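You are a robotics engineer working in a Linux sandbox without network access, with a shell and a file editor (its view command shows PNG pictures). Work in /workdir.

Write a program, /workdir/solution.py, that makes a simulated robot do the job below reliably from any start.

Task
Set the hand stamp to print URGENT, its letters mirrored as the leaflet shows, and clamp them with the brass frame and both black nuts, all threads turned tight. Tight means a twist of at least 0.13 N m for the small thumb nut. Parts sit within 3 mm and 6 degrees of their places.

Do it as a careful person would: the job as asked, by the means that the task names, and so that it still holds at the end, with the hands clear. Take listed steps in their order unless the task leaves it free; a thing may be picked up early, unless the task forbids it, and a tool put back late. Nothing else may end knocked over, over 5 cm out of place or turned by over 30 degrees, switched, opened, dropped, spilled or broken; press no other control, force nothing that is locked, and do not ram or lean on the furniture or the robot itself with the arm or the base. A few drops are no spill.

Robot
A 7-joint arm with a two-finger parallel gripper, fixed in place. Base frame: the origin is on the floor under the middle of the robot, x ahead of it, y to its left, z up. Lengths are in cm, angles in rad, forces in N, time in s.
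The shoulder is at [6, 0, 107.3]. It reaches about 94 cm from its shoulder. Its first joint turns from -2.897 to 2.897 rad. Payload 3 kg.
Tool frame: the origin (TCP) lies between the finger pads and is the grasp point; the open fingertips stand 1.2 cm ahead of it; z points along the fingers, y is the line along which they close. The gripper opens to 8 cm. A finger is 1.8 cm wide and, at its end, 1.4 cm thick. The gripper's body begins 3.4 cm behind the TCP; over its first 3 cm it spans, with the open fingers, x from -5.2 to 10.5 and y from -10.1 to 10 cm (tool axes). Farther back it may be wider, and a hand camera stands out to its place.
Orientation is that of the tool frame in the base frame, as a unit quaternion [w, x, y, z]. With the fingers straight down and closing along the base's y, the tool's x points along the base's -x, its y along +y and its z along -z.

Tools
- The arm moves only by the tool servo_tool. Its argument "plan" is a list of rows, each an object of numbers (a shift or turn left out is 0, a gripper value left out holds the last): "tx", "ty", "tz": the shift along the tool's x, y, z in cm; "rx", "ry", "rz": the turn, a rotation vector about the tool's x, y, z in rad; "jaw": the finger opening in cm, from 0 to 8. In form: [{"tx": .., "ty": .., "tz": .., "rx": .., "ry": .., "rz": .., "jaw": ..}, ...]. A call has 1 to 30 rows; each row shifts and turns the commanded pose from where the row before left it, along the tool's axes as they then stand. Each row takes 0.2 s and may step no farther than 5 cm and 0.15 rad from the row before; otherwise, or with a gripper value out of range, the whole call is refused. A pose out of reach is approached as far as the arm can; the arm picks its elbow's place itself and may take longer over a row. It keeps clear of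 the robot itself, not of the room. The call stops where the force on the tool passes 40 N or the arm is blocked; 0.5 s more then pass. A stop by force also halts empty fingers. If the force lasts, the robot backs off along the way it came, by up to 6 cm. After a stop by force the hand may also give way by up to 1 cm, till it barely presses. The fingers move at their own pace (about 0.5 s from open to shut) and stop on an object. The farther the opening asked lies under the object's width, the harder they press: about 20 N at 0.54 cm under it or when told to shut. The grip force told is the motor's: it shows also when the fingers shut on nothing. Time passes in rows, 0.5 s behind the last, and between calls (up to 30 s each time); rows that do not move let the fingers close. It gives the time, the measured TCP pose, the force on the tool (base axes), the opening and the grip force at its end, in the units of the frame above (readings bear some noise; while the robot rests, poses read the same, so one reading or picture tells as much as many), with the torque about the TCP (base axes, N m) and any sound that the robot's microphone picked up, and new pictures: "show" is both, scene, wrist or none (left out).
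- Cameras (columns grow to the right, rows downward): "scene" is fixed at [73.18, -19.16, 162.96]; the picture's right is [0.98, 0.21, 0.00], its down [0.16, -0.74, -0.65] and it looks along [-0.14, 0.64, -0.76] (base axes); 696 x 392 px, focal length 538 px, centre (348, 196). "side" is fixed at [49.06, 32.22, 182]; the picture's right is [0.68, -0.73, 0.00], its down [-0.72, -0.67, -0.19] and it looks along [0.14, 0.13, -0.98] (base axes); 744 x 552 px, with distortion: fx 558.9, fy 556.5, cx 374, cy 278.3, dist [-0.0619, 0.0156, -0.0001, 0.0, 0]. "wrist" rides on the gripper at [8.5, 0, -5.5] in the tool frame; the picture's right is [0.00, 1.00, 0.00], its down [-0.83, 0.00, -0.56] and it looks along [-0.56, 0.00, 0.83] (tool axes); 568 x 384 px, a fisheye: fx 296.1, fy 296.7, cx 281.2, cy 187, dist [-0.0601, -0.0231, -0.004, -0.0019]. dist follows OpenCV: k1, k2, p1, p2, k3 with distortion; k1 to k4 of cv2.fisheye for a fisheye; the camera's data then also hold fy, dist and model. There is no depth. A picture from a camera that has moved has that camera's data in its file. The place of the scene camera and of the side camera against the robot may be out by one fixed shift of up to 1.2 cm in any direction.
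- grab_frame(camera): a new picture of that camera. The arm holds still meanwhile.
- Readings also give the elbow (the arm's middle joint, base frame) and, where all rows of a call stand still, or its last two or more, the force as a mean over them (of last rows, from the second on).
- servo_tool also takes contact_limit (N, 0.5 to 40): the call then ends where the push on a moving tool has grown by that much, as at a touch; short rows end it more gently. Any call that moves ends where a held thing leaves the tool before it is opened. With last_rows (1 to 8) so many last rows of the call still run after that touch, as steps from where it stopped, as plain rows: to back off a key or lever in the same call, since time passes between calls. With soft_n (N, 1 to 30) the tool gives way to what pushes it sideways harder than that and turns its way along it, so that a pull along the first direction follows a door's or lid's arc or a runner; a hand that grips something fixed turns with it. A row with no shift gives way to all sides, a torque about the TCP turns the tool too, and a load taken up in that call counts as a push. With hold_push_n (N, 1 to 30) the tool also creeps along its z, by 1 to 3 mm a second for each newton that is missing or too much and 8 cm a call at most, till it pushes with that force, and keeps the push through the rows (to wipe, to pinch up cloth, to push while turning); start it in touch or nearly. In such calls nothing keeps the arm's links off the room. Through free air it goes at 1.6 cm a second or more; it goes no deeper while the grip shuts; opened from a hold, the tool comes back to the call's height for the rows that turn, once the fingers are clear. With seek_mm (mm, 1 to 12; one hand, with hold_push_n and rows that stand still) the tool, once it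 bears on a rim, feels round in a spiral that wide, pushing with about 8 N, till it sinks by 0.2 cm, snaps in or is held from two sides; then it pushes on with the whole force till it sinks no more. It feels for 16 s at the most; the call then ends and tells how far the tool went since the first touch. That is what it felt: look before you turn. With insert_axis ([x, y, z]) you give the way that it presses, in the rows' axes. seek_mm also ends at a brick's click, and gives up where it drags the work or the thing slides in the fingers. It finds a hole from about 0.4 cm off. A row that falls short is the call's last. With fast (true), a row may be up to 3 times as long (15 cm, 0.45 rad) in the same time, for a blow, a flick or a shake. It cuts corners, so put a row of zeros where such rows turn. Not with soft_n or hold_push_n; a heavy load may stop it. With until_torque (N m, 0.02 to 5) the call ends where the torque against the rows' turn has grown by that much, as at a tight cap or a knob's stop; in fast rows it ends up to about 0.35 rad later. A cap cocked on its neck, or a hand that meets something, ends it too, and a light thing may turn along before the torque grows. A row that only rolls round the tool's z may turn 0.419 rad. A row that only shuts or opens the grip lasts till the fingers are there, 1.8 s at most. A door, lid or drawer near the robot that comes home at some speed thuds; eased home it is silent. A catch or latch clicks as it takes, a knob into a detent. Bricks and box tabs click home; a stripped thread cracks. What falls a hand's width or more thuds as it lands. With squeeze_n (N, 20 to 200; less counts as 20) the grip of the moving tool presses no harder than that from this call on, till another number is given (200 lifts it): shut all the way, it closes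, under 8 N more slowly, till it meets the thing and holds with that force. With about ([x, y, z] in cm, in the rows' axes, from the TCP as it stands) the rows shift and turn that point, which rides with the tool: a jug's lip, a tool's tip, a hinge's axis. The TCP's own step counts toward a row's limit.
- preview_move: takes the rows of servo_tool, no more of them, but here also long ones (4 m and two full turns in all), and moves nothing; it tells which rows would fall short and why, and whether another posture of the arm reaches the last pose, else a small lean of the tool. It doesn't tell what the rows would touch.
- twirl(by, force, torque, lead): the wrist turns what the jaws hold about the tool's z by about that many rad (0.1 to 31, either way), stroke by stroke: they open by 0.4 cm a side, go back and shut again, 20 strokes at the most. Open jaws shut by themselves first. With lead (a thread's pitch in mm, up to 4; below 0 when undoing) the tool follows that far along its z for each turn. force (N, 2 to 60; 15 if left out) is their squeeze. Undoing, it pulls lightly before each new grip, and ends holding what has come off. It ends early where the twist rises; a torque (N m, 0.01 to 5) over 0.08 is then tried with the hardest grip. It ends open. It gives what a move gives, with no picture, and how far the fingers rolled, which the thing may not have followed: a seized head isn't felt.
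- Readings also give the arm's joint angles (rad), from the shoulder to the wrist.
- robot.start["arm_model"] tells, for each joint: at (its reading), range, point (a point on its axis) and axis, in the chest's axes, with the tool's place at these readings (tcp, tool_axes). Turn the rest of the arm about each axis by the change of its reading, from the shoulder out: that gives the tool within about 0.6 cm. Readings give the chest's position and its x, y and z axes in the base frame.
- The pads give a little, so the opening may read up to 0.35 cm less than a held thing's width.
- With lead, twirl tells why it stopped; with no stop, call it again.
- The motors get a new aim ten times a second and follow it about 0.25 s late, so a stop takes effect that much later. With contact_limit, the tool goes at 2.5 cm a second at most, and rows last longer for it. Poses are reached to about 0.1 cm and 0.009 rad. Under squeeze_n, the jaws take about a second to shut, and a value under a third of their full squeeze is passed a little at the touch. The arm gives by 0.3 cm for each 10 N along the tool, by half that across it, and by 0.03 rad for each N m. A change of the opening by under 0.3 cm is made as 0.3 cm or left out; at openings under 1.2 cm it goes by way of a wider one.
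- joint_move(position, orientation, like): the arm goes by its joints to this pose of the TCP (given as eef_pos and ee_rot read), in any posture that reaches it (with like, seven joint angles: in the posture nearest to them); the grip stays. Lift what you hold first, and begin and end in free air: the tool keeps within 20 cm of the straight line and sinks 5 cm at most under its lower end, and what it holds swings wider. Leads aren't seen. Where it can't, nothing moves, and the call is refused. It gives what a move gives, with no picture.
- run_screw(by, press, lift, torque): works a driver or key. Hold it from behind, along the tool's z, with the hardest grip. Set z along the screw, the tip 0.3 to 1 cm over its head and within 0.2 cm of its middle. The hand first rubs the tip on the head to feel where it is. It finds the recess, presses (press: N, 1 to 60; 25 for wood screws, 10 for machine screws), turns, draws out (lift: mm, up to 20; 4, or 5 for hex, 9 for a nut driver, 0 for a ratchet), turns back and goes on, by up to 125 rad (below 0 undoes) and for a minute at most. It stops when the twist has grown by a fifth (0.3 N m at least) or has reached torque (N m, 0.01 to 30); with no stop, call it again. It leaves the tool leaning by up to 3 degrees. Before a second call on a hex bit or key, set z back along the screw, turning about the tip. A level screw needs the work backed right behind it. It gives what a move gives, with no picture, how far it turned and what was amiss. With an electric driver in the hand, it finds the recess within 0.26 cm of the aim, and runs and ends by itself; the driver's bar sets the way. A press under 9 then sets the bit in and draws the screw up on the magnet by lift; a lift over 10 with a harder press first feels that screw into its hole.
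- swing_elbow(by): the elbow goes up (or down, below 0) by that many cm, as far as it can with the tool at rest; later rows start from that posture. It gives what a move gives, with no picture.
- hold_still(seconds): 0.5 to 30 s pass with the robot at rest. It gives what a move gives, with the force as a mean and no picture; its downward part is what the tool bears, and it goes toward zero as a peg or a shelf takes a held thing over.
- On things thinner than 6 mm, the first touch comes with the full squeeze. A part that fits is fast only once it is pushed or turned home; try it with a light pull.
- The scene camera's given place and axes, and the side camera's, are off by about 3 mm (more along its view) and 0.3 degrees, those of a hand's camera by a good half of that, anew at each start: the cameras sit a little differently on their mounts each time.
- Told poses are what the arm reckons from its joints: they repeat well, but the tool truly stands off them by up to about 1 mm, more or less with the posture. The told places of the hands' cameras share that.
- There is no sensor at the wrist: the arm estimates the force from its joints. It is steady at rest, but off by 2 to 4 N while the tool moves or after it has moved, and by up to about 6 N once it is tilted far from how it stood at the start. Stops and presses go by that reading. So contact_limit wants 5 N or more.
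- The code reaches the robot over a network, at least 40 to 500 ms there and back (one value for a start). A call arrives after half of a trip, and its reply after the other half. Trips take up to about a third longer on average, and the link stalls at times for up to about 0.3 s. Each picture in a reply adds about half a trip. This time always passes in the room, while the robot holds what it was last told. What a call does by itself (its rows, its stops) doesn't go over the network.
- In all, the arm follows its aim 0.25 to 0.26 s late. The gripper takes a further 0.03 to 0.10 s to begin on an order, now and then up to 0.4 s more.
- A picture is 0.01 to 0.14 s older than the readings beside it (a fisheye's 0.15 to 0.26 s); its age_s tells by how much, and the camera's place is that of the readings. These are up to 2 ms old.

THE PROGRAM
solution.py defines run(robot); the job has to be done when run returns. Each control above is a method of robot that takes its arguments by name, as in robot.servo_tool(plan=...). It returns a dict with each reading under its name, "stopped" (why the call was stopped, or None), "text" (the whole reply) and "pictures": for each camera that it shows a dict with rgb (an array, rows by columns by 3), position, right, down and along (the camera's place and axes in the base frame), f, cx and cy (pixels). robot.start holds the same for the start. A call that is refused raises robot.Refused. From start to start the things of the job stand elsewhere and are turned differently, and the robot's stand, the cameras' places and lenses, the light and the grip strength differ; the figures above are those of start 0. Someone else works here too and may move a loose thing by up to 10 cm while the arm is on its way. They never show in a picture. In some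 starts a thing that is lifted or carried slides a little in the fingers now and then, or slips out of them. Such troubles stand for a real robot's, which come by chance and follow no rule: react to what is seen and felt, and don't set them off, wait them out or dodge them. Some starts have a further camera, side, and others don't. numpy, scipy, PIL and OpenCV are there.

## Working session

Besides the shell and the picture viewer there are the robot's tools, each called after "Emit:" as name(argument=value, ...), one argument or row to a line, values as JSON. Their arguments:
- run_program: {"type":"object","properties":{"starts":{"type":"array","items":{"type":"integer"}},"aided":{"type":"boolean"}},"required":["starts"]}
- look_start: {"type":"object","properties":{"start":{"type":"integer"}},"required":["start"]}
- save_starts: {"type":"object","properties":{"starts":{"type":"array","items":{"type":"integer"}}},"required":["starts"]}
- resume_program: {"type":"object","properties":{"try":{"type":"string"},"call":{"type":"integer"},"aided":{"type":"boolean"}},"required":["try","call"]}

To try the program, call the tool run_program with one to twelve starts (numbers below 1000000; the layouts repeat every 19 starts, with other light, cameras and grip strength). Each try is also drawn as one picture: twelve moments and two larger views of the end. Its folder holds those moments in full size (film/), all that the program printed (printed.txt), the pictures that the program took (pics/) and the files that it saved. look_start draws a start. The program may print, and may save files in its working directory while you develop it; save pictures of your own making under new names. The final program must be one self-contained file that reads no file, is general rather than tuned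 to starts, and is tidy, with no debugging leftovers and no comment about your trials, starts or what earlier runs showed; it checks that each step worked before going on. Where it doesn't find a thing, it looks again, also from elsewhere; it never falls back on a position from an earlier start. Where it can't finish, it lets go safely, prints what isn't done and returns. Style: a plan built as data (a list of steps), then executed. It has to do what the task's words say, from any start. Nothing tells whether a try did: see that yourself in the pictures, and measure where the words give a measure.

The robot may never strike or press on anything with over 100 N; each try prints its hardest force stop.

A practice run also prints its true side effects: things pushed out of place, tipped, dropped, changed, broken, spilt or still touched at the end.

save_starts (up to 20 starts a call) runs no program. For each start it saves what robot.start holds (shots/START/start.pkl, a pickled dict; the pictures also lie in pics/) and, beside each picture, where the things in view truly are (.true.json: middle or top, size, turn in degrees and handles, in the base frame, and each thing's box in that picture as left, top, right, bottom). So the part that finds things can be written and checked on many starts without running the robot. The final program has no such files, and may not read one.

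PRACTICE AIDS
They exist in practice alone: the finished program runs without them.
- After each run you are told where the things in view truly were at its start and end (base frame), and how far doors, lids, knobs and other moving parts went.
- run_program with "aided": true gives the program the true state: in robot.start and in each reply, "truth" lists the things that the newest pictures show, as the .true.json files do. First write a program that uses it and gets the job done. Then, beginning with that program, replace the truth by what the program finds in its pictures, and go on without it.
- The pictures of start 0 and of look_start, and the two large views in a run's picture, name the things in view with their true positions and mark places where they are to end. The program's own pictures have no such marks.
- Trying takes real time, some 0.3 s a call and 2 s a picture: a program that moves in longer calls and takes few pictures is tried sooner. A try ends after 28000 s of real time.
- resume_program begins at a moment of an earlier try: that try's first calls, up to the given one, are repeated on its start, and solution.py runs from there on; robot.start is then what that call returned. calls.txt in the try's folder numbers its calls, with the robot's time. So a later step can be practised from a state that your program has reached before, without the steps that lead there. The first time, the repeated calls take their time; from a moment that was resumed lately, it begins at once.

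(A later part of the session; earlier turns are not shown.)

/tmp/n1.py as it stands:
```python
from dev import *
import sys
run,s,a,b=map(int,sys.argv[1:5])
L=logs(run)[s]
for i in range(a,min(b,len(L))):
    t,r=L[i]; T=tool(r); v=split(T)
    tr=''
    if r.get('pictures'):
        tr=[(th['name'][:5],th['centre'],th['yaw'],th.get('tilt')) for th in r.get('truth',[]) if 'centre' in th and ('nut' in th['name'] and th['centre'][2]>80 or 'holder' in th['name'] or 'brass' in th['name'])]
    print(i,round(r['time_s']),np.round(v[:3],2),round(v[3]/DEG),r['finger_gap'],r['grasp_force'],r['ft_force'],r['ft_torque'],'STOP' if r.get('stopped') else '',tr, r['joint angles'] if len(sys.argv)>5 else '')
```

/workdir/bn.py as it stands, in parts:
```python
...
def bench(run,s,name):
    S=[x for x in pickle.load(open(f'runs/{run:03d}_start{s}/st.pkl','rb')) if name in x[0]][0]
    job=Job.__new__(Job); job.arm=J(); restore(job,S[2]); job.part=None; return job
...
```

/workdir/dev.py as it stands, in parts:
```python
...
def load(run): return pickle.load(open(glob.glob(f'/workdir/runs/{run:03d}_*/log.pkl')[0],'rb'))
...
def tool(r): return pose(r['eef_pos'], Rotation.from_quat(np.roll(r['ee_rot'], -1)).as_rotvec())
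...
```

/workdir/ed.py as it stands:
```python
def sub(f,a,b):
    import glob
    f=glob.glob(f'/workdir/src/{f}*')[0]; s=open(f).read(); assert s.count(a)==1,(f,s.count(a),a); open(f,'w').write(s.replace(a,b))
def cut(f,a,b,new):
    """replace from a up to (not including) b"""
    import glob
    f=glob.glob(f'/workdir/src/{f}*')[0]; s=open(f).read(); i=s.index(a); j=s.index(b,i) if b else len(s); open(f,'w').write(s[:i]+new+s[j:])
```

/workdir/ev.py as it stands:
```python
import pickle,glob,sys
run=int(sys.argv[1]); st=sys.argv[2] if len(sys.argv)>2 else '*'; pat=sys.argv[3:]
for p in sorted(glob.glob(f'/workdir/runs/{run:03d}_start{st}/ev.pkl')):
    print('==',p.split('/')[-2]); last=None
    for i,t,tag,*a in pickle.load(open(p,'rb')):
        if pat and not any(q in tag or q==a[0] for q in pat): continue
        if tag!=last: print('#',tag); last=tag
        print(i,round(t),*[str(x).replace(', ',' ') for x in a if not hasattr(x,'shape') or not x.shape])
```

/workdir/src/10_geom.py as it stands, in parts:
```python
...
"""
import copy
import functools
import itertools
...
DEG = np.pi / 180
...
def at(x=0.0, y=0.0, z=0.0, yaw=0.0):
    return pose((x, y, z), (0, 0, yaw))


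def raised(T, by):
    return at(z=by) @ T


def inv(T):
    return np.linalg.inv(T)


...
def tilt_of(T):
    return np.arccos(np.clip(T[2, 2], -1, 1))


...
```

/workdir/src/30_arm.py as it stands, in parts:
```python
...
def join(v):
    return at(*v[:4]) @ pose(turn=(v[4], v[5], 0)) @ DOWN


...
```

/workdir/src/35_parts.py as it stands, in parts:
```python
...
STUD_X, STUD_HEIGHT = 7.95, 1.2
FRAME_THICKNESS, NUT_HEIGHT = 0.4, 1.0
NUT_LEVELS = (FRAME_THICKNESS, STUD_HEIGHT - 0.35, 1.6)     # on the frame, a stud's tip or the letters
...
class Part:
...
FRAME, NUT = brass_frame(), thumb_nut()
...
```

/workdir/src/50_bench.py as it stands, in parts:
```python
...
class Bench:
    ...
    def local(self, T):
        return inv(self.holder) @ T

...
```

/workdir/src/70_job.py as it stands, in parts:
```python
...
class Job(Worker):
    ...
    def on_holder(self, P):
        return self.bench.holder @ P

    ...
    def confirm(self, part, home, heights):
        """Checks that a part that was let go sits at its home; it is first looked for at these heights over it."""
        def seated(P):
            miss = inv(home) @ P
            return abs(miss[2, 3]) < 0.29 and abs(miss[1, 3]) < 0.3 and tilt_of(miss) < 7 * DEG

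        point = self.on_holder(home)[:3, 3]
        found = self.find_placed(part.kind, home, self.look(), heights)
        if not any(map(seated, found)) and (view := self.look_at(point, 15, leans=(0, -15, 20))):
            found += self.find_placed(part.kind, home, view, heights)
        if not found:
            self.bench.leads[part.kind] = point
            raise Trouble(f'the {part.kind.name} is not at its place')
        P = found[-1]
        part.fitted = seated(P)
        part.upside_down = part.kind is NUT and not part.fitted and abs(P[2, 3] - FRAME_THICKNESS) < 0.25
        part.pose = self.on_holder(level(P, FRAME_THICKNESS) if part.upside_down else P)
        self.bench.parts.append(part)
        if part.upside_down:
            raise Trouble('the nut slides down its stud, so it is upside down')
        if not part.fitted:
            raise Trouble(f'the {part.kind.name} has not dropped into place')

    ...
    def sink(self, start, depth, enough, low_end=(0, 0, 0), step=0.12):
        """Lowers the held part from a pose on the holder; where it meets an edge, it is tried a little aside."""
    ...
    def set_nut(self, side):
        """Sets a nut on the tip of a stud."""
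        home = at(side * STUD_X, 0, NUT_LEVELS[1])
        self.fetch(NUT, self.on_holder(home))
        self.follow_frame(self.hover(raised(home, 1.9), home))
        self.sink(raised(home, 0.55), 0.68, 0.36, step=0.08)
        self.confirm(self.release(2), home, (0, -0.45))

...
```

```bash
cd /workdir; python3 chk.py 65 | grep -v "refit\|^     \[" | cut -c1-150; python3 ev.py 65 219 | sed -n '/set on the left nut/,$p' | grep -v "refit\|preview\|find_lean\|match 0.[45]" | cut -c1-170 | head -70
```

```text
== 210 (L1) t=876 grip=24.8
    246 set on the right nut stop stopped in row 9: the force on the tool changed by as much as was aske
    252 set on the right nut stop stopped in row 9: the force on the tool changed by as much as was aske
    right lean 0 past 30.0 z 83.1;    left lean 0 past 28.0 z 83.1;
== 211 (L2) t=793 grip=27.7
    right lean 0 past 37.0 z 83.1;    left lean 0 past 39.0 z 83.1;
== 212 (L3) t=842 grip=22.9
    162 set on the left nut stop stopped in row 7: the force on the tool changed by as much as was aske
    JUMP letter n block 90 91 [ 51.100  52.400  75.200] [ 44.900  46.000  75.200] 4.9
    right lean 0 past 29.0 z 83.1;    left lean 0 past 27.0 z 83.1;
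== 213 (L4) t=1060 grip=44.8
    right lean 45 past 45.0 z 83.1;    left lean 45 past 43.0 z 83.1;
== 214 (L5) t=883 grip=35.9
    157 set on the left nut stop stopped in row 9: the force on the tool changed by as much as was aske
    right lean 0 past 46.0 z 83.1;    left lean 0 past 44.0 z 83.1;
== 215 (L6) t=791 grip=32.6
    right lean 0 past 42.0 z 83.1;    left lean 0 past 41.0 z 83.1;
== 216 (L7) t=955 grip=22.7
    73 set the letter E TROUBLE stopped in row 9: the held thing left the tool; the commanded pose is 
    92 set the letter E stop stopped in row 8: the force on the tool changed by as much as was aske
    97 set the letter E stop stopped in row 6: the force on the tool changed by as much as was aske
    163 lay on the brass frame TROUBLE stopped in row 7: the held thing left the tool; the commanded pose is 
    198 set on the left nut stop stopped in row 9: the force on the tool changed by as much as was aske
    right lean 0 past 26.0 z 83.1;    left lean 0 past 25.0 z 83.1;
== 217 (L8) t=802 grip=27.8
    30 set the letter U TROUBLE stopped in row 4: the held thing left the tool; the commanded pose is 
    right lean 0 past 35.0 z 83.1;    left lean 0 past 34.0 z 83.1;
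== 218 (L9) t=849 grip=28.0
    right lean 0 past 35.0 z 83.1;    left lean 0 past 34.0 z 83.1;
== 219 (L10) t=1014 grip=44.1
    31 set the letter U TROUBLE stopped in row 4: the held thing left the tool; the commanded pose is 
    187 set on the left nut TROUBLE stopped in row 4: the held thing left the tool; the commanded pose is 
    209 set on the left nut TROUBLE the nut slides down its stud, so it is upside down
    217 set on the left nut stop stopped in row 3: the force on the tool passed its limit at 46 N (the 
    217 set on the left nut TROUBLE stopped in row 3: the force on the tool passed its limit at 46 N (the 
    231 set on the left nut stop stopped in row 6: the force on the tool changed by as much as was aske
    235 set on the left nut stop stopped in row 8: the force on the tool changed by as much as was aske
    239 set on the left nut stop stopped in row 10: the force on the tool changed by as much as was ask
    243 set on the left nut stop stopped in row 9: the force on the tool changed by as much as was aske
    247 set on the left nut stop stopped in row 9: the force on the tool changed by as much as was aske
    251 set on the left nut stop stopped in row 9: the force on the tool changed by as much as was aske
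    255 set on the left nut stop stopped in row 9: the force on the tool changed by as much as was aske
    259 set on the left nut stop stopped in row 8: the force on the tool changed by as much as was aske
    263 set on the left nut stop stopped in row 9: the force on the tool changed by as much as was aske
    267 set on the left nut stop stopped in row 8: the force on the tool changed by as much as was aske
    271 set on the left nut stop stopped in row 9: the force on the tool changed by as much as was aske
    275 set on the left nut stop stopped in row 9: the force on the tool changed by as much as was aske
    279 set on the left nut stop stopped in row 8: the force on the tool changed by as much as was aske
    283 set on the left nut stop stopped in row 10: the force on the tool changed by as much as was ask
    287 set on the left nut stop stopped in row 10: the force on the tool changed by as much as was ask
    291 set on the left nut stop stopped in row 10: the force on the tool changed by as much as was ask
    295 set on the left nut stop stopped in row 7: the force on the tool changed by as much as was aske
    299 set on the left nut stop stopped in row 10: the force on the tool changed by as much as was ask
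    303 set on the left nut stop stopped in row 8: the force on the tool changed by as much as was aske
    307 set on the left nut stop stopped in row 10: the force on the tool changed by as much as was ask
    311 set on the left nut stop stopped in row 8: the force on the tool changed by as much as was aske
    315 set on the left nut stop stopped in row 8: the force on the tool changed by as much as was aske
    319 set on the left nut stop stopped in row 9: the force on the tool changed by as much as was aske
    321 set on the left nut TROUBLE the nut does not go into its place
    339 set on the left nut stop stopped in row 9: the force on the tool changed by as much as was aske
    343 set on the left nut stop stopped in row 7: the force on the tool changed by as much as was aske
    347 set on the left nut stop stopped in row 8: the force on the tool changed by as much as was aske
    351 set on the left nut stop stopped in row 8: the force on the tool changed by as much as was aske
    355 set on the left nut stop stopped in row 9: the force on the tool changed by as much as was aske
    359 set on the left nut stop stopped in row 9: the force on the tool changed by as much as was aske
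    363 set on the left nut stop stopped in row 8: the force on the tool changed by as much as was aske
    367 set on the left nut stop stopped in row 9: the force on the tool changed by as much as was aske
    371 set on the left nut stop stopped in row 9: the force on the tool changed by as much as was aske
    375 set on the left nut stop stopped in row 8: the force on the tool changed by as much as was aske
    379 set on the left nut stop stopped in row 8: the force on the tool changed by as much as was aske
    383 set on the left nut stop stopped in row 9: the force on the tool changed by as much as was aske
    387 set on the left nut stop stopped in row 8: the force on the tool changed by as much as was aske
    391 set on the left nut stop stopped in row 8: the force on the tool changed by as much as was aske
    395 set on the left nut stop stopped in row 10: the force on the tool changed by as much as was ask
    399 set on the left nut stop stopped in row 8: the force on the tool changed by as much as was aske
    403 set on the left nut stop stopped in row 9: the force on the tool changed by as much as was aske
    407 set on the left nut stop stopped in row 10: the force on the tool changed by as much as was ask
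    411 set on the left nut stop stopped in row 8: the force on the tool changed by as much as was aske
    415 set on the left nut stop stopped in row 10: the force on the tool changed by as much as was ask
    419 set on the left nut stop stopped in row 7: the force on the tool changed by as much as was aske
    423 set on the left nut stop stopped in row 7: the force on the tool changed by as much as was aske
    427 set on the left nut stop stopped in row 10: the force on the tool changed by as much as was ask
    429 set on the left nut TROUBLE the nut does not go into its place
    447 set on the left nut stop stopped in row 8: the force on the tool changed by as much as was aske
    451 set on the left nut stop stopped in row 9: the force on the tool changed by as much as was aske
    455 set on the left nut stop stopped in row 10: the force on the tool changed by as much as was ask
    459 set on the left nut stop stopped in row 8: the force on the tool changed by as much as was aske
    463 set on the left nut stop stopped in row 10: the force on the tool changed by as much as was ask
    467 set on the left nut stop stopped in row 8: the force on the tool changed by as much as was aske
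    471 set on the left nut stop stopped in row 8: the force on the tool changed by as much as was aske
    475 set on the left nut stop stopped in row 9: the force on the tool changed by as much as was aske
    479 set on the left nut stop stopped in row 8: the force on the tool changed by as much as was aske
    483 set on the left nut stop stopped in row 10: the force on the tool changed by as much as was ask
    487 set on the left nut stop stopped in row 8: the force on the tool changed by as much as was aske
    491 set on the left nut stop stopped in row 10: the force on the tool changed by as much as was ask
    495 set on the left nut stop stopped in row 8: the force on the tool changed by as much as was aske
    499 set on the left nut stop stopped in row 8: the force on the tool changed by as much as was aske
    503 set on the left nut stop stopped in row 9: the force on the tool changed by as much as was aske
    507 set on the left nut stop stopped in row 7: the force on the tool changed by as much as was aske
    511 set on the left nut stop stopped in row 10: the force on the tool changed by as much as was ask
    515 set on the left nut stop stopped in row 9: the force on the tool changed by as much as was aske
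    519 set on the left nut stop stopped in row 10: the force on the tool changed by as much as was ask
    523 set on the left nut stop stopped in row 9: the force on the tool changed by as much as was aske
    527 set on the left nut stop stopped in row 10: the force on the tool changed by as much as was ask
    531 set on the left nut stop stopped in row 8: the force on the tool changed by as much as was aske
    535 set on the left nut stop stopped in row 9: the force on the tool changed by as much as was aske
    537 set on the left nut TROUBLE the nut does not go into its place
    JUMP letter u block 215 216 [ 83.100  43.600  82.600] [ 82.900  43.800  83.200] 12.9
    JUMP letter r block 215 216 [ 81.800  44.800  82.600] [ 81.700  45.000  83.400] 11.2
    JUMP letter g block 215 216 [ 80.600  46.100  82.600] [ 80.400  46.300  83.600] 9.5
    JUMP letter e block 215 216 [ 79.400  47.300  82.600] [ 79.200  47.400  83.800] 7.8
    JUMP letter n block 215 216 [ 78.100  48.500  82.600] [ 78.000  48.700  84.000] 6.1
    JUMP letter t block 215 216 [ 76.900  49.800  82.600] [ 76.700  49.900  84.200] 4.4
    JUMP stamp holder 215 216 [ 79.900  46.700  79.500] [ 79.400  46.900  80.700] 9.7
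    JUMP letter r block 216 217 [ 81.700  45.000  83.400] [ 81.600  45.100  82.800] 11.3
    JUMP letter g block 216 217 [ 80.400  46.300  83.600] [ 80.300  46.400  82.900] 9.5
    JUMP letter e block 216 217 [ 79.200  47.400  83.800] [ 79.100  47.600  82.900] 7.9
    JUMP letter n block 216 217 [ 78.000  48.700  84.000] [ 77.900  48.800  83.000] 6.1
    JUMP letter t block 216 217 [ 76.700  49.900  84.200] [ 76.500  50.000  83.000] 4.5
    JUMP stamp holder 216 217 [ 79.400  46.900  80.700] [ 79.600  47.000  79.800] 9.7

== 220 (L11) t=892 grip=26.8
    164 set on the left nut stop stopped in row 10: the force on the tool changed by as much as was ask
    271 set on the right nut stop stopped in row 9: the force on the tool changed by as much as was aske
    278 set on the right nut stop stopped in row 10: the force on the tool changed by as much as was ask
    right lean 0 past 35.0 z 83.1;    left lean 0 past 34.0 z 83.1;
== 221 (L12) t=789 grip=40.7
    right lean 0 past 41.0 z 83.1;    left lean 0 past 40.0 z 83.1;
# set on the left nut
182 378 take nut grip x-0.0 yaw-105 lean25 skew0 [-1.32 -15.45 -8.2 0.0 0.0 0.05]
183 379 take [0.07 0.1 0.0 0.0 0.0 0.0] 0.97
186 384 fit_held [-0.02 -0.04 -0.17 1.1 -0.03 -0.0] 0.78
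187 386 stop stopped in row 4: the held thing left the tool; the commanded pose is  [68.01 36.69 77.72] [0.3 1.2 -0.7] 0.01
187 386 TROUBLE stopped in row 4: the held thing left the tool; the commanded pose is now the me
192 396 take nut grip x-0.0 yaw-105 lean25 skew0 [-1.39 -15.28 -8.2 0.0 0.0 -14.95]
193 397 take [0.05 0.08 0.0 0.0 0.0 -0.0] 0.86
196 402 fit_held [-0.01 -0.04 -0.17 1.64 -0.02 -0.0] 0.84
199 409 fit_held [-0.0 -0.01 -0.07 0.46 -0.01 -0.0] 0.62
199 409 follow_frame [-0.09 0.11 0.0 0.0 0.0 0.18] 0.7
204 417 release [-7.98 -0.0 0.79 0.02 -0.04 0.04] [-0.9 0.5 0.2]
207 421 find_placed [-0.04 -0.06 -0.22 0.0 0.0 0.0] 0.94
207 421 find_placed [-0.04 -0.1 0.14 0.0 0.0 0.0] 0.97
209 424 find_placed [0.02 -0.03 -0.3 0.0 0.0 0.0] 0.81
209 424 find_placed [0.02 -0.03 -0.04 0.0 0.0 0.0] 0.83
209 424 TROUBLE the nut slides down its stud so it is upside down
211 429 take nut grip x0.5 yaw0 lean45 skew0 [-7.93 -0.03 0.4 -0.0 -0.0 -135.0]
212 430 take [0.02 -0.02 0.0 0.0 0.0 -0.0] 0.75
215 435 fit_held [0.02 -0.0 0.17 0.0 0.09 -0.0] 0.72
216 437 set_down [0.0 -11.0 -7.19 71.68 -41.38 102.37]
217 439 stop stopped in row 3: the force on the tool passed its limit at 46 N (the  [72.09 51.32 87.35] [1.1 1.3 -0.3] 0.09
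217 439 TROUBLE stopped in row 3: the force on the tool passed its limit at 46 N (the readings a
222 450 take nut grip x-0.0 yaw-105 lean25 skew0 [13.36 -27.87 -8.2 0.0 0.0 -0.13]
223 451 take [0.03 0.04 0.0 0.0 0.0 0.0] 0.92
226 457 fit_held [-0.01 -0.04 -0.13 1.08 -0.01 -0.0] 0.88
229 465 fit_held [-0.01 -0.01 -0.08 1.45 -0.0 -0.0] 0.75
229 465 follow_frame [-0.26 -0.1 0.0 0.0 0.0 -0.16] 0.61
231 469 stop stopped in row 6: the force on the tool changed by as much as was aske [73.9 52.53 86.27] [-0.1 -0.3 2.2] 0.24
233 472 fit_held [-0.01 -0.0 -0.03 0.71 -0.01 -0.0] 0.72
235 476 stop stopped in row 8: the force on the tool changed by as much as was aske [74.0 52.51 86.29] [0.2 -1.3 2.3] 0.17
237 478 fit_held [-0.0 -0.01 -0.01 0.53 -0.0 -0.0] 0.72
239 483 stop stopped in row 10: the force on the tool changed by as much as was ask [73.96 52.53 86.27] [0.4 0.6 1.4] 0.16
241 485 fit_held [0.0 -0.01 -0.02 0.56 0.01 0.0] 0.69
243 490 stop stopped in row 9: the force on the tool changed by as much as was aske [74.02 52.63 86.31] [0.6 3.0 1.0] -0.09
245 492 fit_held [-0.0 -0.0 -0.01 0.27 -0.0 -0.0] 0.69
247 497 stop stopped in row 9: the force on the tool changed by as much as was aske [73.98 52.63 86.3] [-0.1 0.8 1.8] 0.27
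249 499 fit_held [-0.0 -0.0 -0.01 -0.08 -0.01 0.0] 0.69
251 504 stop stopped in row 9: the force on the tool changed by as much as was aske [73.85 52.52 86.3] [0.7 1.7 3.1] 0.01
253 506 fit_held [0.0 -0.0 -0.01 0.34 0.0 0.0] 0.66
255 510 stop stopped in row 9: the force on the tool changed by as much as was aske [74.19 52.63 86.29] [0.3 0.5 3.2] 0.22
257 513 fit_held [-0.0 -0.0 -0.01 0.05 -0.0 -0.0] 0.69
259 517 stop stopped in row 8: the force on the tool changed by as much as was aske [73.93 52.54 86.29] [-0.3 -0.1 2.4] 0.09
261 519 fit_held [-0.0 -0.01 -0.01 0.13 -0.01 -0.0] 0.69
263 524 stop stopped in row 9: the force on the tool changed by as much as was aske [73.98 52.43 86.28] [0.1 0.7 2.4] 0.15
265 526 fit_held [-0.0 -0.0 -0.01 -0.12 -0.0 0.0] 0.66
267 531 stop stopped in row 8: the force on the tool changed by as much as was aske [74.12 52.76 86.3] [0.6 0.0 1.0] 0.16
269 533 fit_held [0.0 -0.01 -0.01 0.07 0.0 0.0] 0.72
271 538 stop stopped in row 9: the force on the tool changed by as much as was aske [73.8 52.49 86.3] [-0.2 0.0 0.7] -0.07
273 540 fit_held [-0.0 0.0 -0.01 0.3 -0.0 -0.0] 0.75
275 544 stop stopped in row 9: the force on the tool changed by as much as was aske [74.18 52.57 86.28] [1.1 0.1 0.9] 0.05
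277 547 fit_held [-0.0 0.0 0.0 -0.19 -0.01 0.0] 0.72
279 551 stop stopped in row 8: the force on the tool changed by as much as was aske [73.89 52.72 86.3] [0.4 -0.1 3.0] 0.0
281 554 fit_held [-0.0 -0.01 -0.0 0.14 -0.01 -0.0] 0.66
283 558 stop stopped in row 10: the force on the tool changed by as much as was ask [73.9 52.48 86.29] [-0.3 -0.1 2.2] 0.11
285 560 fit_held [0.0 -0.0 -0.01 0.13 -0.0 -0.0] 0.72
287 565 stop stopped in row 10: the force on the tool changed by as much as was ask [74.34 52.78 86.27] [0.6 -1.0 1.0] 0.08
289 568 fit_held [0.0 0.0 -0.0 -0.17 -0.0 0.0] 0.72
291 572 stop stopped in row 10: the force on the tool changed by as much as was ask [73.88 52.7 86.29] [1.8 -0.7 0.6] 0.24
293 574 fit_held [0.0 -0.0 0.01 -0.15 -0.0 0.0] 0.72
295 579 stop stopped in row 7: the force on the tool changed by as much as was aske [74.11 52.42 86.28] [-0.4 -0.4 2.8] 0.12
297 581 fit_held [-0.0 -0.0 -0.0 0.1 -0.01 -0.0] 0.78
299 586 stop stopped in row 10: the force on the tool changed by as much as was ask [74.14 52.77 86.29] [-0.4 -1.2 3.9] 0.13
301 588 fit_held [-0.0 0.0 -0.0 -0.08 -0.0 0.0] 0.69
303 592 stop stopped in row 8: the force on the tool changed by as much as was aske [73.83 52.48 86.29] [0.3 1.1 0.7] 0.16
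305 595 fit_held [-0.0 -0.0 0.0 -0.04 -0.0 0.0] 0.69
307 599 stop stopped in row 10: the force on the tool changed by as much as was ask [74.37 52.61 86.28] [0.0 0.3 2.2] 0.06
309 602 fit_held [0.0 -0.0 -0.0 -0.1 -0.0 0.0] 0.75
311 606 stop stopped in row 8: the force on the tool changed by as much as was aske [73.88 52.71 86.26] [2.4 -0.9 1.7] 0.2
313 608 fit_held [0.0 -0.01 -0.01 0.18 0.0 0.0] 0.72
```

```bash
cd /workdir && python3 -c "import sys; sys.argv=['x',65,219,199,219]; exec(open('/tmp/n1.py').read())" | sed "s/('brass[^)]*), //; s/('stamp[^)]*)//" | cut -c1-190; cat > fp.py <<'EOF'
from dev import *
# measured height of a placed nut against the truth
for p in sorted(glob.glob('runs/0[4-6]*_start*/ev.pkl')):
    E=pickle.load(open(p,'rb'))
    rows=[(i,tag,a) for i,t,tag,*a in E if a[0]=='find_placed' and 'nut' in tag]
    if not rows: continue
    L=pickle.load(open(p.replace('ev.pkl','log.pkl'),'rb')); out={}
    for i,tag,a in rows:
        T=a[3]; tr=[th['centre'][2] for th in L[i][1].get('truth',[]) if 'nut' in th['name'] and 'centre' in th and np.linalg.norm(np.array(th['centre'][:2])-T[:2,3])<1]
        if tr and tag.startswith('set on'):
            k=(i,tr[0]); 
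            if k not in out or a[2]>out[k][1]: out[k]=(round(T[2,3]+0.5-tr[0],2),a[2],round(180-tilt_of(tool(L[i][1]))/DEG))
    print(p[5:-7],' '.join(f'{k[1]}:{v[0]:+.2f}/{v[2]}' for k,v in out.items()))
EOF
python3 fp.py | tail -45
```

```text
199 409 [ 74.150  52.260  86.690] 210 2.05 42.9 [-0.2, -0.2, -1.3] [-0.19, -0.13, 0.12]  [('small', [74.3, 52.2, 85.5], 149.0, 0), ] 
200 411 [ 74.200  52.360  85.410] 210 2.05 43.0 [0.4, 1.0, -1.4] [-0.2, -0.02, 0.13]   
201 412 [ 74.120  52.500  85.370] 210 2.05 43.6 [0.2, 0.8, -1.3] [-0.08, -0.06, 0.17]   
202 413 [ 74.100  52.340  85.430] 210 2.05 43.2 [0.3, 0.8, -2.2] [-0.02, 0.0, 0.24]   
203 414 [ 74.090  52.350  85.430] 210 2.05 42.7 [0.1, 0.7, -2.1] [-0.01, -0.01, 0.24]   
204 417 [ 74.110  52.400  84.800] 210 2.05 42.9 [-0.9, 0.5, 0.2] [-0.07, 0.07, 0.14]   
205 419 [ 74.120  52.410  84.710] 210 2.96 0.0 [-0.8, 1.4, 0.4] [-0.28, 0.04, 0.21]   
206 420 [ 74.200  52.330  86.710] 210 2.96 0.0 [1.0, 1.8, -2.3] [-0.17, 0.05, 0.08]   
207 421 [ 74.190  52.330  86.700] 210 2.96 0.0 [0.9, 1.9, -2.3] [-0.18, 0.03, 0.08]  [('small', [74.3, 52.4, 83.6], 150.0, 0), ] 
208 423 [ 69.860  48.090  90.010] 225 7.94 0.1 [0.2, 0.9, -1.1] [-0.06, 0.07, 0.07]   
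209 424 [ 69.850  48.120  89.990] 225 7.94 0.1 [0.2, 0.8, -0.9] [-0.07, 0.05, 0.1]  [('small', [74.3, 52.4, 83.6], 150.0, 0), ] 
210 426 [ 69.870  48.160  92.000] 225 7.94 0.0 [0.2, 1.3, -1.6] [-0.22, 0.19, 0.03]   
211 429 [ 73.780  52.440  87.610] 180 3.31 0.0 [-0.4, 0.7, -0.9] [-0.1, -0.11, 0.26]   
212 430 [ 73.790  52.420  87.610] 180 3.31 0.1 [-0.5, 0.8, -0.8] [-0.1, -0.1, 0.25]  [('small', [74.3, 52.4, 83.6], 150.0, 0), ] 
213 433 [ 73.780  52.420  84.380] 180 3.31 0.0 [-0.5, 1.2, 0.2] [-0.26, 0.05, 0.17]   
214 434 [ 73.780  52.410  84.370] 180 2.01 43.1 [-0.3, 1.2, 0.4] [-0.33, 0.09, 0.15]   
215 435 [ 73.780  52.410  84.370] 180 2.01 42.6 [-0.2, 1.2, 0.4] [-0.32, 0.09, 0.15]  [('small', [74.3, 52.3, 83.6], 150.0, 0), ] 
216 437 [ 73.750  52.440  86.390] 180 2.01 42.7 [1.1, 1.0, -3.9] [0.03, 0.09, -0.04]   
217 439 [ 72.090  51.320  87.350] 181 0.0 31.1 [1.1, 1.3, -0.3] [-0.12, 0.18, 0.09] STOP  
218 441 [ 72.110  51.280  87.030] 180 0.0 31.9 [0.5, 1.6, -0.7] [-0.05, -0.02, 0.15]   
040_start71 83.6:-0.18/1 83.1:-0.08/1 83.1:-0.00/0 83.6:-0.11/1
040_start76 83.6:-0.12/31 83.6:-0.29/24
040_start77 83.6:-0.12/1 83.6:-0.14/0
040_start86 83.6:-0.13/46 83.1:-0.09/25 83.1:+0.07/20 83.6:-0.14/24
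040_start90 83.6:-0.08/0 83.6:-0.06/0
040_start93 83.6:-0.25/33 83.6:-0.24/24
041_start76 
049_start48 83.6:-0.20/24 83.6:-0.04/45
049_start60 83.6:-0.11/1 83.6:-0.14/0
049_start61 83.6:-0.21/25 83.6:-0.23/25
049_start93 83.6:-0.17/25 83.6:-0.18/33
050_start76 
056_start104 83.6:-0.05/1 83.6:-0.07/0
056_start105 83.6:-0.18/24 83.6:-0.34/46 83.6:-0.15/20
056_start108 83.6:-0.20/1 83.6:-0.25/24
056_start112 83.6:-0.18/24
056_start95 83.6:-0.13/33
056_start96 83.6:-0.09/0 83.6:-0.13/0
057_start95 83.6:-0.16/33
058_start112 83.6:-0.34/33
059_start105 83.6:-0.24/48
060_start105 83.6:-0.13/46
061_start114 83.6:-0.30/33 83.6:-0.23/32
061_start116 83.6:-0.16/33 83.6:-0.10/0
061_start118 83.6:-0.14/24 83.6:-0.18/25
061_start121 83.6:-0.09/1 83.6:-0.17/1
061_start124 83.6:-0.19/24 83.6:-0.11/46
061_start127 83.6:-0.18/1 83.6:-0.11/25
061_start131 83.6:-0.16/25 83.6:-0.23/32
061_start133 83.6:-0.17/33 83.6:-0.24/32
065_start210 83.6:-0.12/0 83.6:-0.05/0
065_start211 83.6:-0.14/32 83.6:-0.16/1
065_start212 83.6:-0.11/1 83.6:-0.09/1
065_start213 83.6:-0.26/25 83.6:-0.32/24
065_start214 83.6:-0.07/1 83.6:-0.12/0
065_start215 83.6:-0.19/24 83.6:-0.09/1
065_start216 83.6:-0.03/1 83.6:-0.13/0
065_start217 83.6:-0.17/1 83.6:-0.12/0
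065_start218 83.6:-0.07/1 83.6:-0.23/25
065_start219 83.6:-0.36/25 83.6:-0.54/20
065_start220 83.6:-0.14/33 83.6:-0.10/1
065_start221 83.6:-0.18/0 83.6:-0.03/1
```

```bash
cd /workdir && python3 - <<'EOF'
from dev import *
for p in sorted(glob.glob('runs/0[4-6]*_start*/ev.pkl')):
    E=pickle.load(open(p,'rb'))
    rel=[(i,tag,a) for i,t,tag,*a in E if a[0]=='release' and tag.startswith('set on') and abs(a[1][1])<0.6 and a[1][2]>0]
    if not rel or '219' in p: continue
    L=pickle.load(open(p.replace('ev.pkl','log.pkl'),'rb')); o=[]
    for i,tag,a in rel:
        z0=a[1][2]-L[i][1]['eef_pos'][2]
        prev=[f"({L[j][1]['eef_pos'][2]+z0:.2f})" for j,t,tg,*b in E if b[0]=='stop' and tg==tag and i-40<j<i and 'changed' in b[1]]
        T=tool(L[i][1]); tr=[th['centre'][2] for th in L[i+3][1].get('truth',[]) if 'nut' in th['name'] and 'centre' in th and np.linalg.norm(np.array(th['centre'][:2])-T[:2,3])<2]
        o.append(''.join(prev)+f"{a[1][2]:.2f}{'S' if L[i][1]['stopped'] else ''}:{tr[0] if tr else None}")
    print(p[5:-7],*o,end=' | ')
EOF
```

```text
040_start71 0.86:83.6 0.68:83.1 (1.15)0.83:83.6 | 040_start76 0.95:83.6 0.81:83.6 | 040_start77 0.89:83.6 0.89:83.6 | 040_start86 0.77:83.6 0.65:83.1 0.84:83.6 | 040_start90 0.89:83.6 0.85S:83.6 | 040_start93 0.84S:83.6 0.82:83.6 | 049_start48 0.81:83.6 0.82:83.6 | 049_start60 0.84:83.6 0.85:83.6 | 049_start61 0.77:83.6 0.73:83.6 | 049_start93 0.83:83.6 0.82:83.6 | 056_start104 0.88:83.6 (1.19)(1.13)(1.18)(1.19)(1.19)(1.17)0.86:83.6 | 056_start105 0.84:83.6 0.78:83.6 | 056_start108 0.81:83.6 0.82:83.6 | 056_start112 0.81:83.6 | 056_start95 0.83:83.6 | 056_start96 (1.16)0.85S:83.6 0.83:83.6 | 057_start95 0.82:83.6 | 058_start112 0.78:83.6 | 059_start105 0.81:83.6 | 060_start105 0.77:83.6 | 061_start114 0.83:83.6 0.79:83.6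 | 061_start116 0.85:83.6 0.89:83.6 | 061_start118 0.81S:83.6 0.81:83.6 | 061_start121 0.82:83.6 0.85:83.6 | 061_start124 0.80:83.6 0.79:83.6 | 061_start127 0.83:83.6 0.81:83.6 | 061_start131 0.81:83.6 0.82:83.6 | 061_start133 0.83:83.6 0.74:83.6 | 065_start210 0.86:83.6 (1.19)0.85S:83.6 | 065_start211 0.81:83.6 0.86:83.6 | 065_start212 (1.19)0.90:83.6 0.85:83.6 | 065_start213 0.79:83.6 0.80:83.6 | 065_start214 (1.18)0.83:83.6 0.88:83.6 | 065_start215 1.02:83.6 0.87:83.6 | 065_start216 0.85S:83.6 0.91:83.6 | 065_start217 0.82:83.6 0.85:83.6 | 065_start218 0.84:83.6 0.80:83.6 | 065_start220 0.74S:83.6 (1.09)(1.13)0.80:83.6 | 065_start221 0.83:83.6 0.84:83.6 | 
```

```bash
cd /workdir && rm -rf src_bak7 && cp -r src src_bak7 && cat > /tmp/x.py <<'EOF'
from ed import *
sub('10','import copy\n','import contextlib\nimport copy\n')
sub('70','''        def seated(P):
            miss = inv(home) @ P
            return abs(miss[2, 3]) < 0.29 and abs(miss[1, 3]) < 0.3 and tilt_of(miss) < 7 * DEG

        point = self.on_holder(home)[:3, 3]
''','''        def seated(P):
            miss = inv(home) @ P
            return (caught or miss[2, 3] > -0.29) and miss[2, 3] < 0.29 and abs(miss[1, 3]) < 0.3 and tilt_of(miss) < 7 * DEG

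        # The hand feels better than the camera sees whether the thread has caught a nut at the stud's tip.
        caught = part.kind is NUT and self.bench.local(part.pose)[2, 3] > home[2, 3] - 0.27
        point = self.on_holder(home)[:3, 3]
''')
sub('70','''            return (caught or miss[2, 3] > -0.29) and miss[2, 3] < 0.29 and abs(miss[1, 3]) < 0.3 and tilt_of(miss) < 7 * DEG
''','''            off = miss[2, 3] if caught else abs(miss[2, 3])
            return off < 0.29 and abs(miss[1, 3]) < 0.3 and tilt_of(miss) < 7 * DEG
''')
sub('70','''part.kind is NUT and not part.fitted and abs(P[2, 3] - FRAME_THICKNESS) < 0.25''','''part.kind is NUT and not caught and not part.fitted and P[2, 3] < home[2, 3]''')
sub('70','''        """Sets a nut on the tip of a stud."""
        home = at(side * STUD_X, 0, NUT_LEVELS[1])
''','''        """Sets a nut on the tip of a stud, unless one that left the hand over it has landed there."""
        home = at(side * STUD_X, 0, NUT_LEVELS[1])
        lead = self.bench.leads.get(NUT)
        if lead is not None and np.linalg.norm(lead - self.on_holder(home)[:3, 3]) < 3:
            with contextlib.suppress(Trouble):
                return self.confirm(Part(NUT, self.on_holder(home)), home, (0,))
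''')
sub('70','self.sink(raised(home, 0.55), 0.68, 0.36, step=0.08)','self.sink(raised(home, 0.55), 1.15, 0.36, step=0.08)')
EOF
python3 -c "exec(open('/tmp/x.py').read())"; sed -n '/def confirm/,/def hover/p' src/70_job.py; python3 mkres.py 65 219 "set on the left nut"; cat mkres.py; grep -n "upside\|flip" x[a-l].py | cut -c1-160 | head
```

```text
    def confirm(self, part, home, heights):
        """Checks that a part that was let go sits at its home; it is first looked for at these heights over it."""
        def seated(P):
            miss = inv(home) @ P
            off = miss[2, 3] if caught else abs(miss[2, 3])
            return off < 0.29 and abs(miss[1, 3]) < 0.3 and tilt_of(miss) < 7 * DEG

        # The hand feels better than the camera sees whether the thread has caught a nut at the stud's tip.
        caught = part.kind is NUT and self.bench.local(part.pose)[2, 3] > home[2, 3] - 0.27
        point = self.on_holder(home)[:3, 3]
        found = self.find_placed(part.kind, home, self.look(), heights)
        if not any(map(seated, found)) and (view := self.look_at(point, 15, leans=(0, -15, 20))):
            found += self.find_placed(part.kind, home, view, heights)
        if not found:
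            self.bench.leads[part.kind] = point
            raise Trouble(f'the {part.kind.name} is not at its place')
        P = found[-1]
        part.fitted = seated(P)
        part.upside_down = part.kind is NUT and not caught and not part.fitted and P[2, 3] < home[2, 3]
        part.pose = self.on_holder(level(P, FRAME_THICKNESS) if part.upside_down else P)
        self.bench.parts.append(part)
        if part.upside_down:
            raise Trouble('the nut slides down its stud, so it is upside down')
        if not part.fitted:
            raise Trouble(f'the {part.kind.name} has not dropped into place')

    def hover(self, P, home):
065_start219 207
import pickle,sys,zlib,base64
run,st,name=int(sys.argv[1]),sys.argv[2],sys.argv[3]; n=int(sys.argv[4]) if len(sys.argv)>4 else 99
S=[s for s in pickle.load(open(f'runs/{run:03d}_start{st}/st.pkl','rb')) if name in s[0]][0]
open('res.py','w').write(f'''
import zlib, base64
_k = [s[0] for s in PLAN].index({S[0]!r})
PLAN = [('restore', restore, _pk.loads(zlib.decompress(base64.b64decode({base64.b64encode(zlib.compress(pickle.dumps(S[2])))!r}))))] + PLAN[_k:_k+{n}]
''')
print(f'{run:03d}_start{st}',S[1])
```

```bash
cd /workdir && ls && wc -l src/*.py && cat b.sh
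```

```text
b.sh
base.py
bn.py
cam.py
chk.py
cut10.py
cut11.py
dev.py
ed.py
edge.py
ev.py
ex1.py
ex2.py
ex3.py
ex4.py
ex5.py
ex6.py
ex7.py
fal.py
final_v1.py
fp.py
glyphs.pkl
hs.py
inhand.py
lay.py
lst.py
m1.py
m2.py
m3.py
m4.py
m5.py
m6.py
m7.py
m8.py
mc.py
mc2.py
mkfresh.py
mkres.py
mont.py
nt.py
pic.py
pics
q1.py
q2.py
q3.py
q4.py
q5.py
q6.py
replay.py
res.py
runs
sd.py
sd2.py
shots
show.py
solution.py
src
src_bak1
src_bak2
src_bak3
src_bak4
src_bak5
src_bak6
src_bak7
src_old
start0
t.py
tail.py
v
x1.py
x10.py
x11.py
x2.py
x3.py
x4.py
x5.py
x6.py
x7.py
x8.py
x9.py
xa.py
xb.py
xc.py
xd.py
xe.py
xf.py
xg.py
xh.py
xi.py
xj.py
xk.py
xl.py
xm.py
xn.py
  128 src/10_geom.py
  198 src/20_view.py
   22 src/25_calib.py
  123 src/30_arm.py
  213 src/35_parts.py
  158 src/40_find.py
  196 src/50_bench.py
  334 src/60_hand.py
  335 src/70_job.py
   51 src/90_run.py
   80 src/dbg.py
 1838 total
cat src/[0-9]*.py src/dbg.py "$@" tail.py > solution.py; python3 -c "import solution"
```

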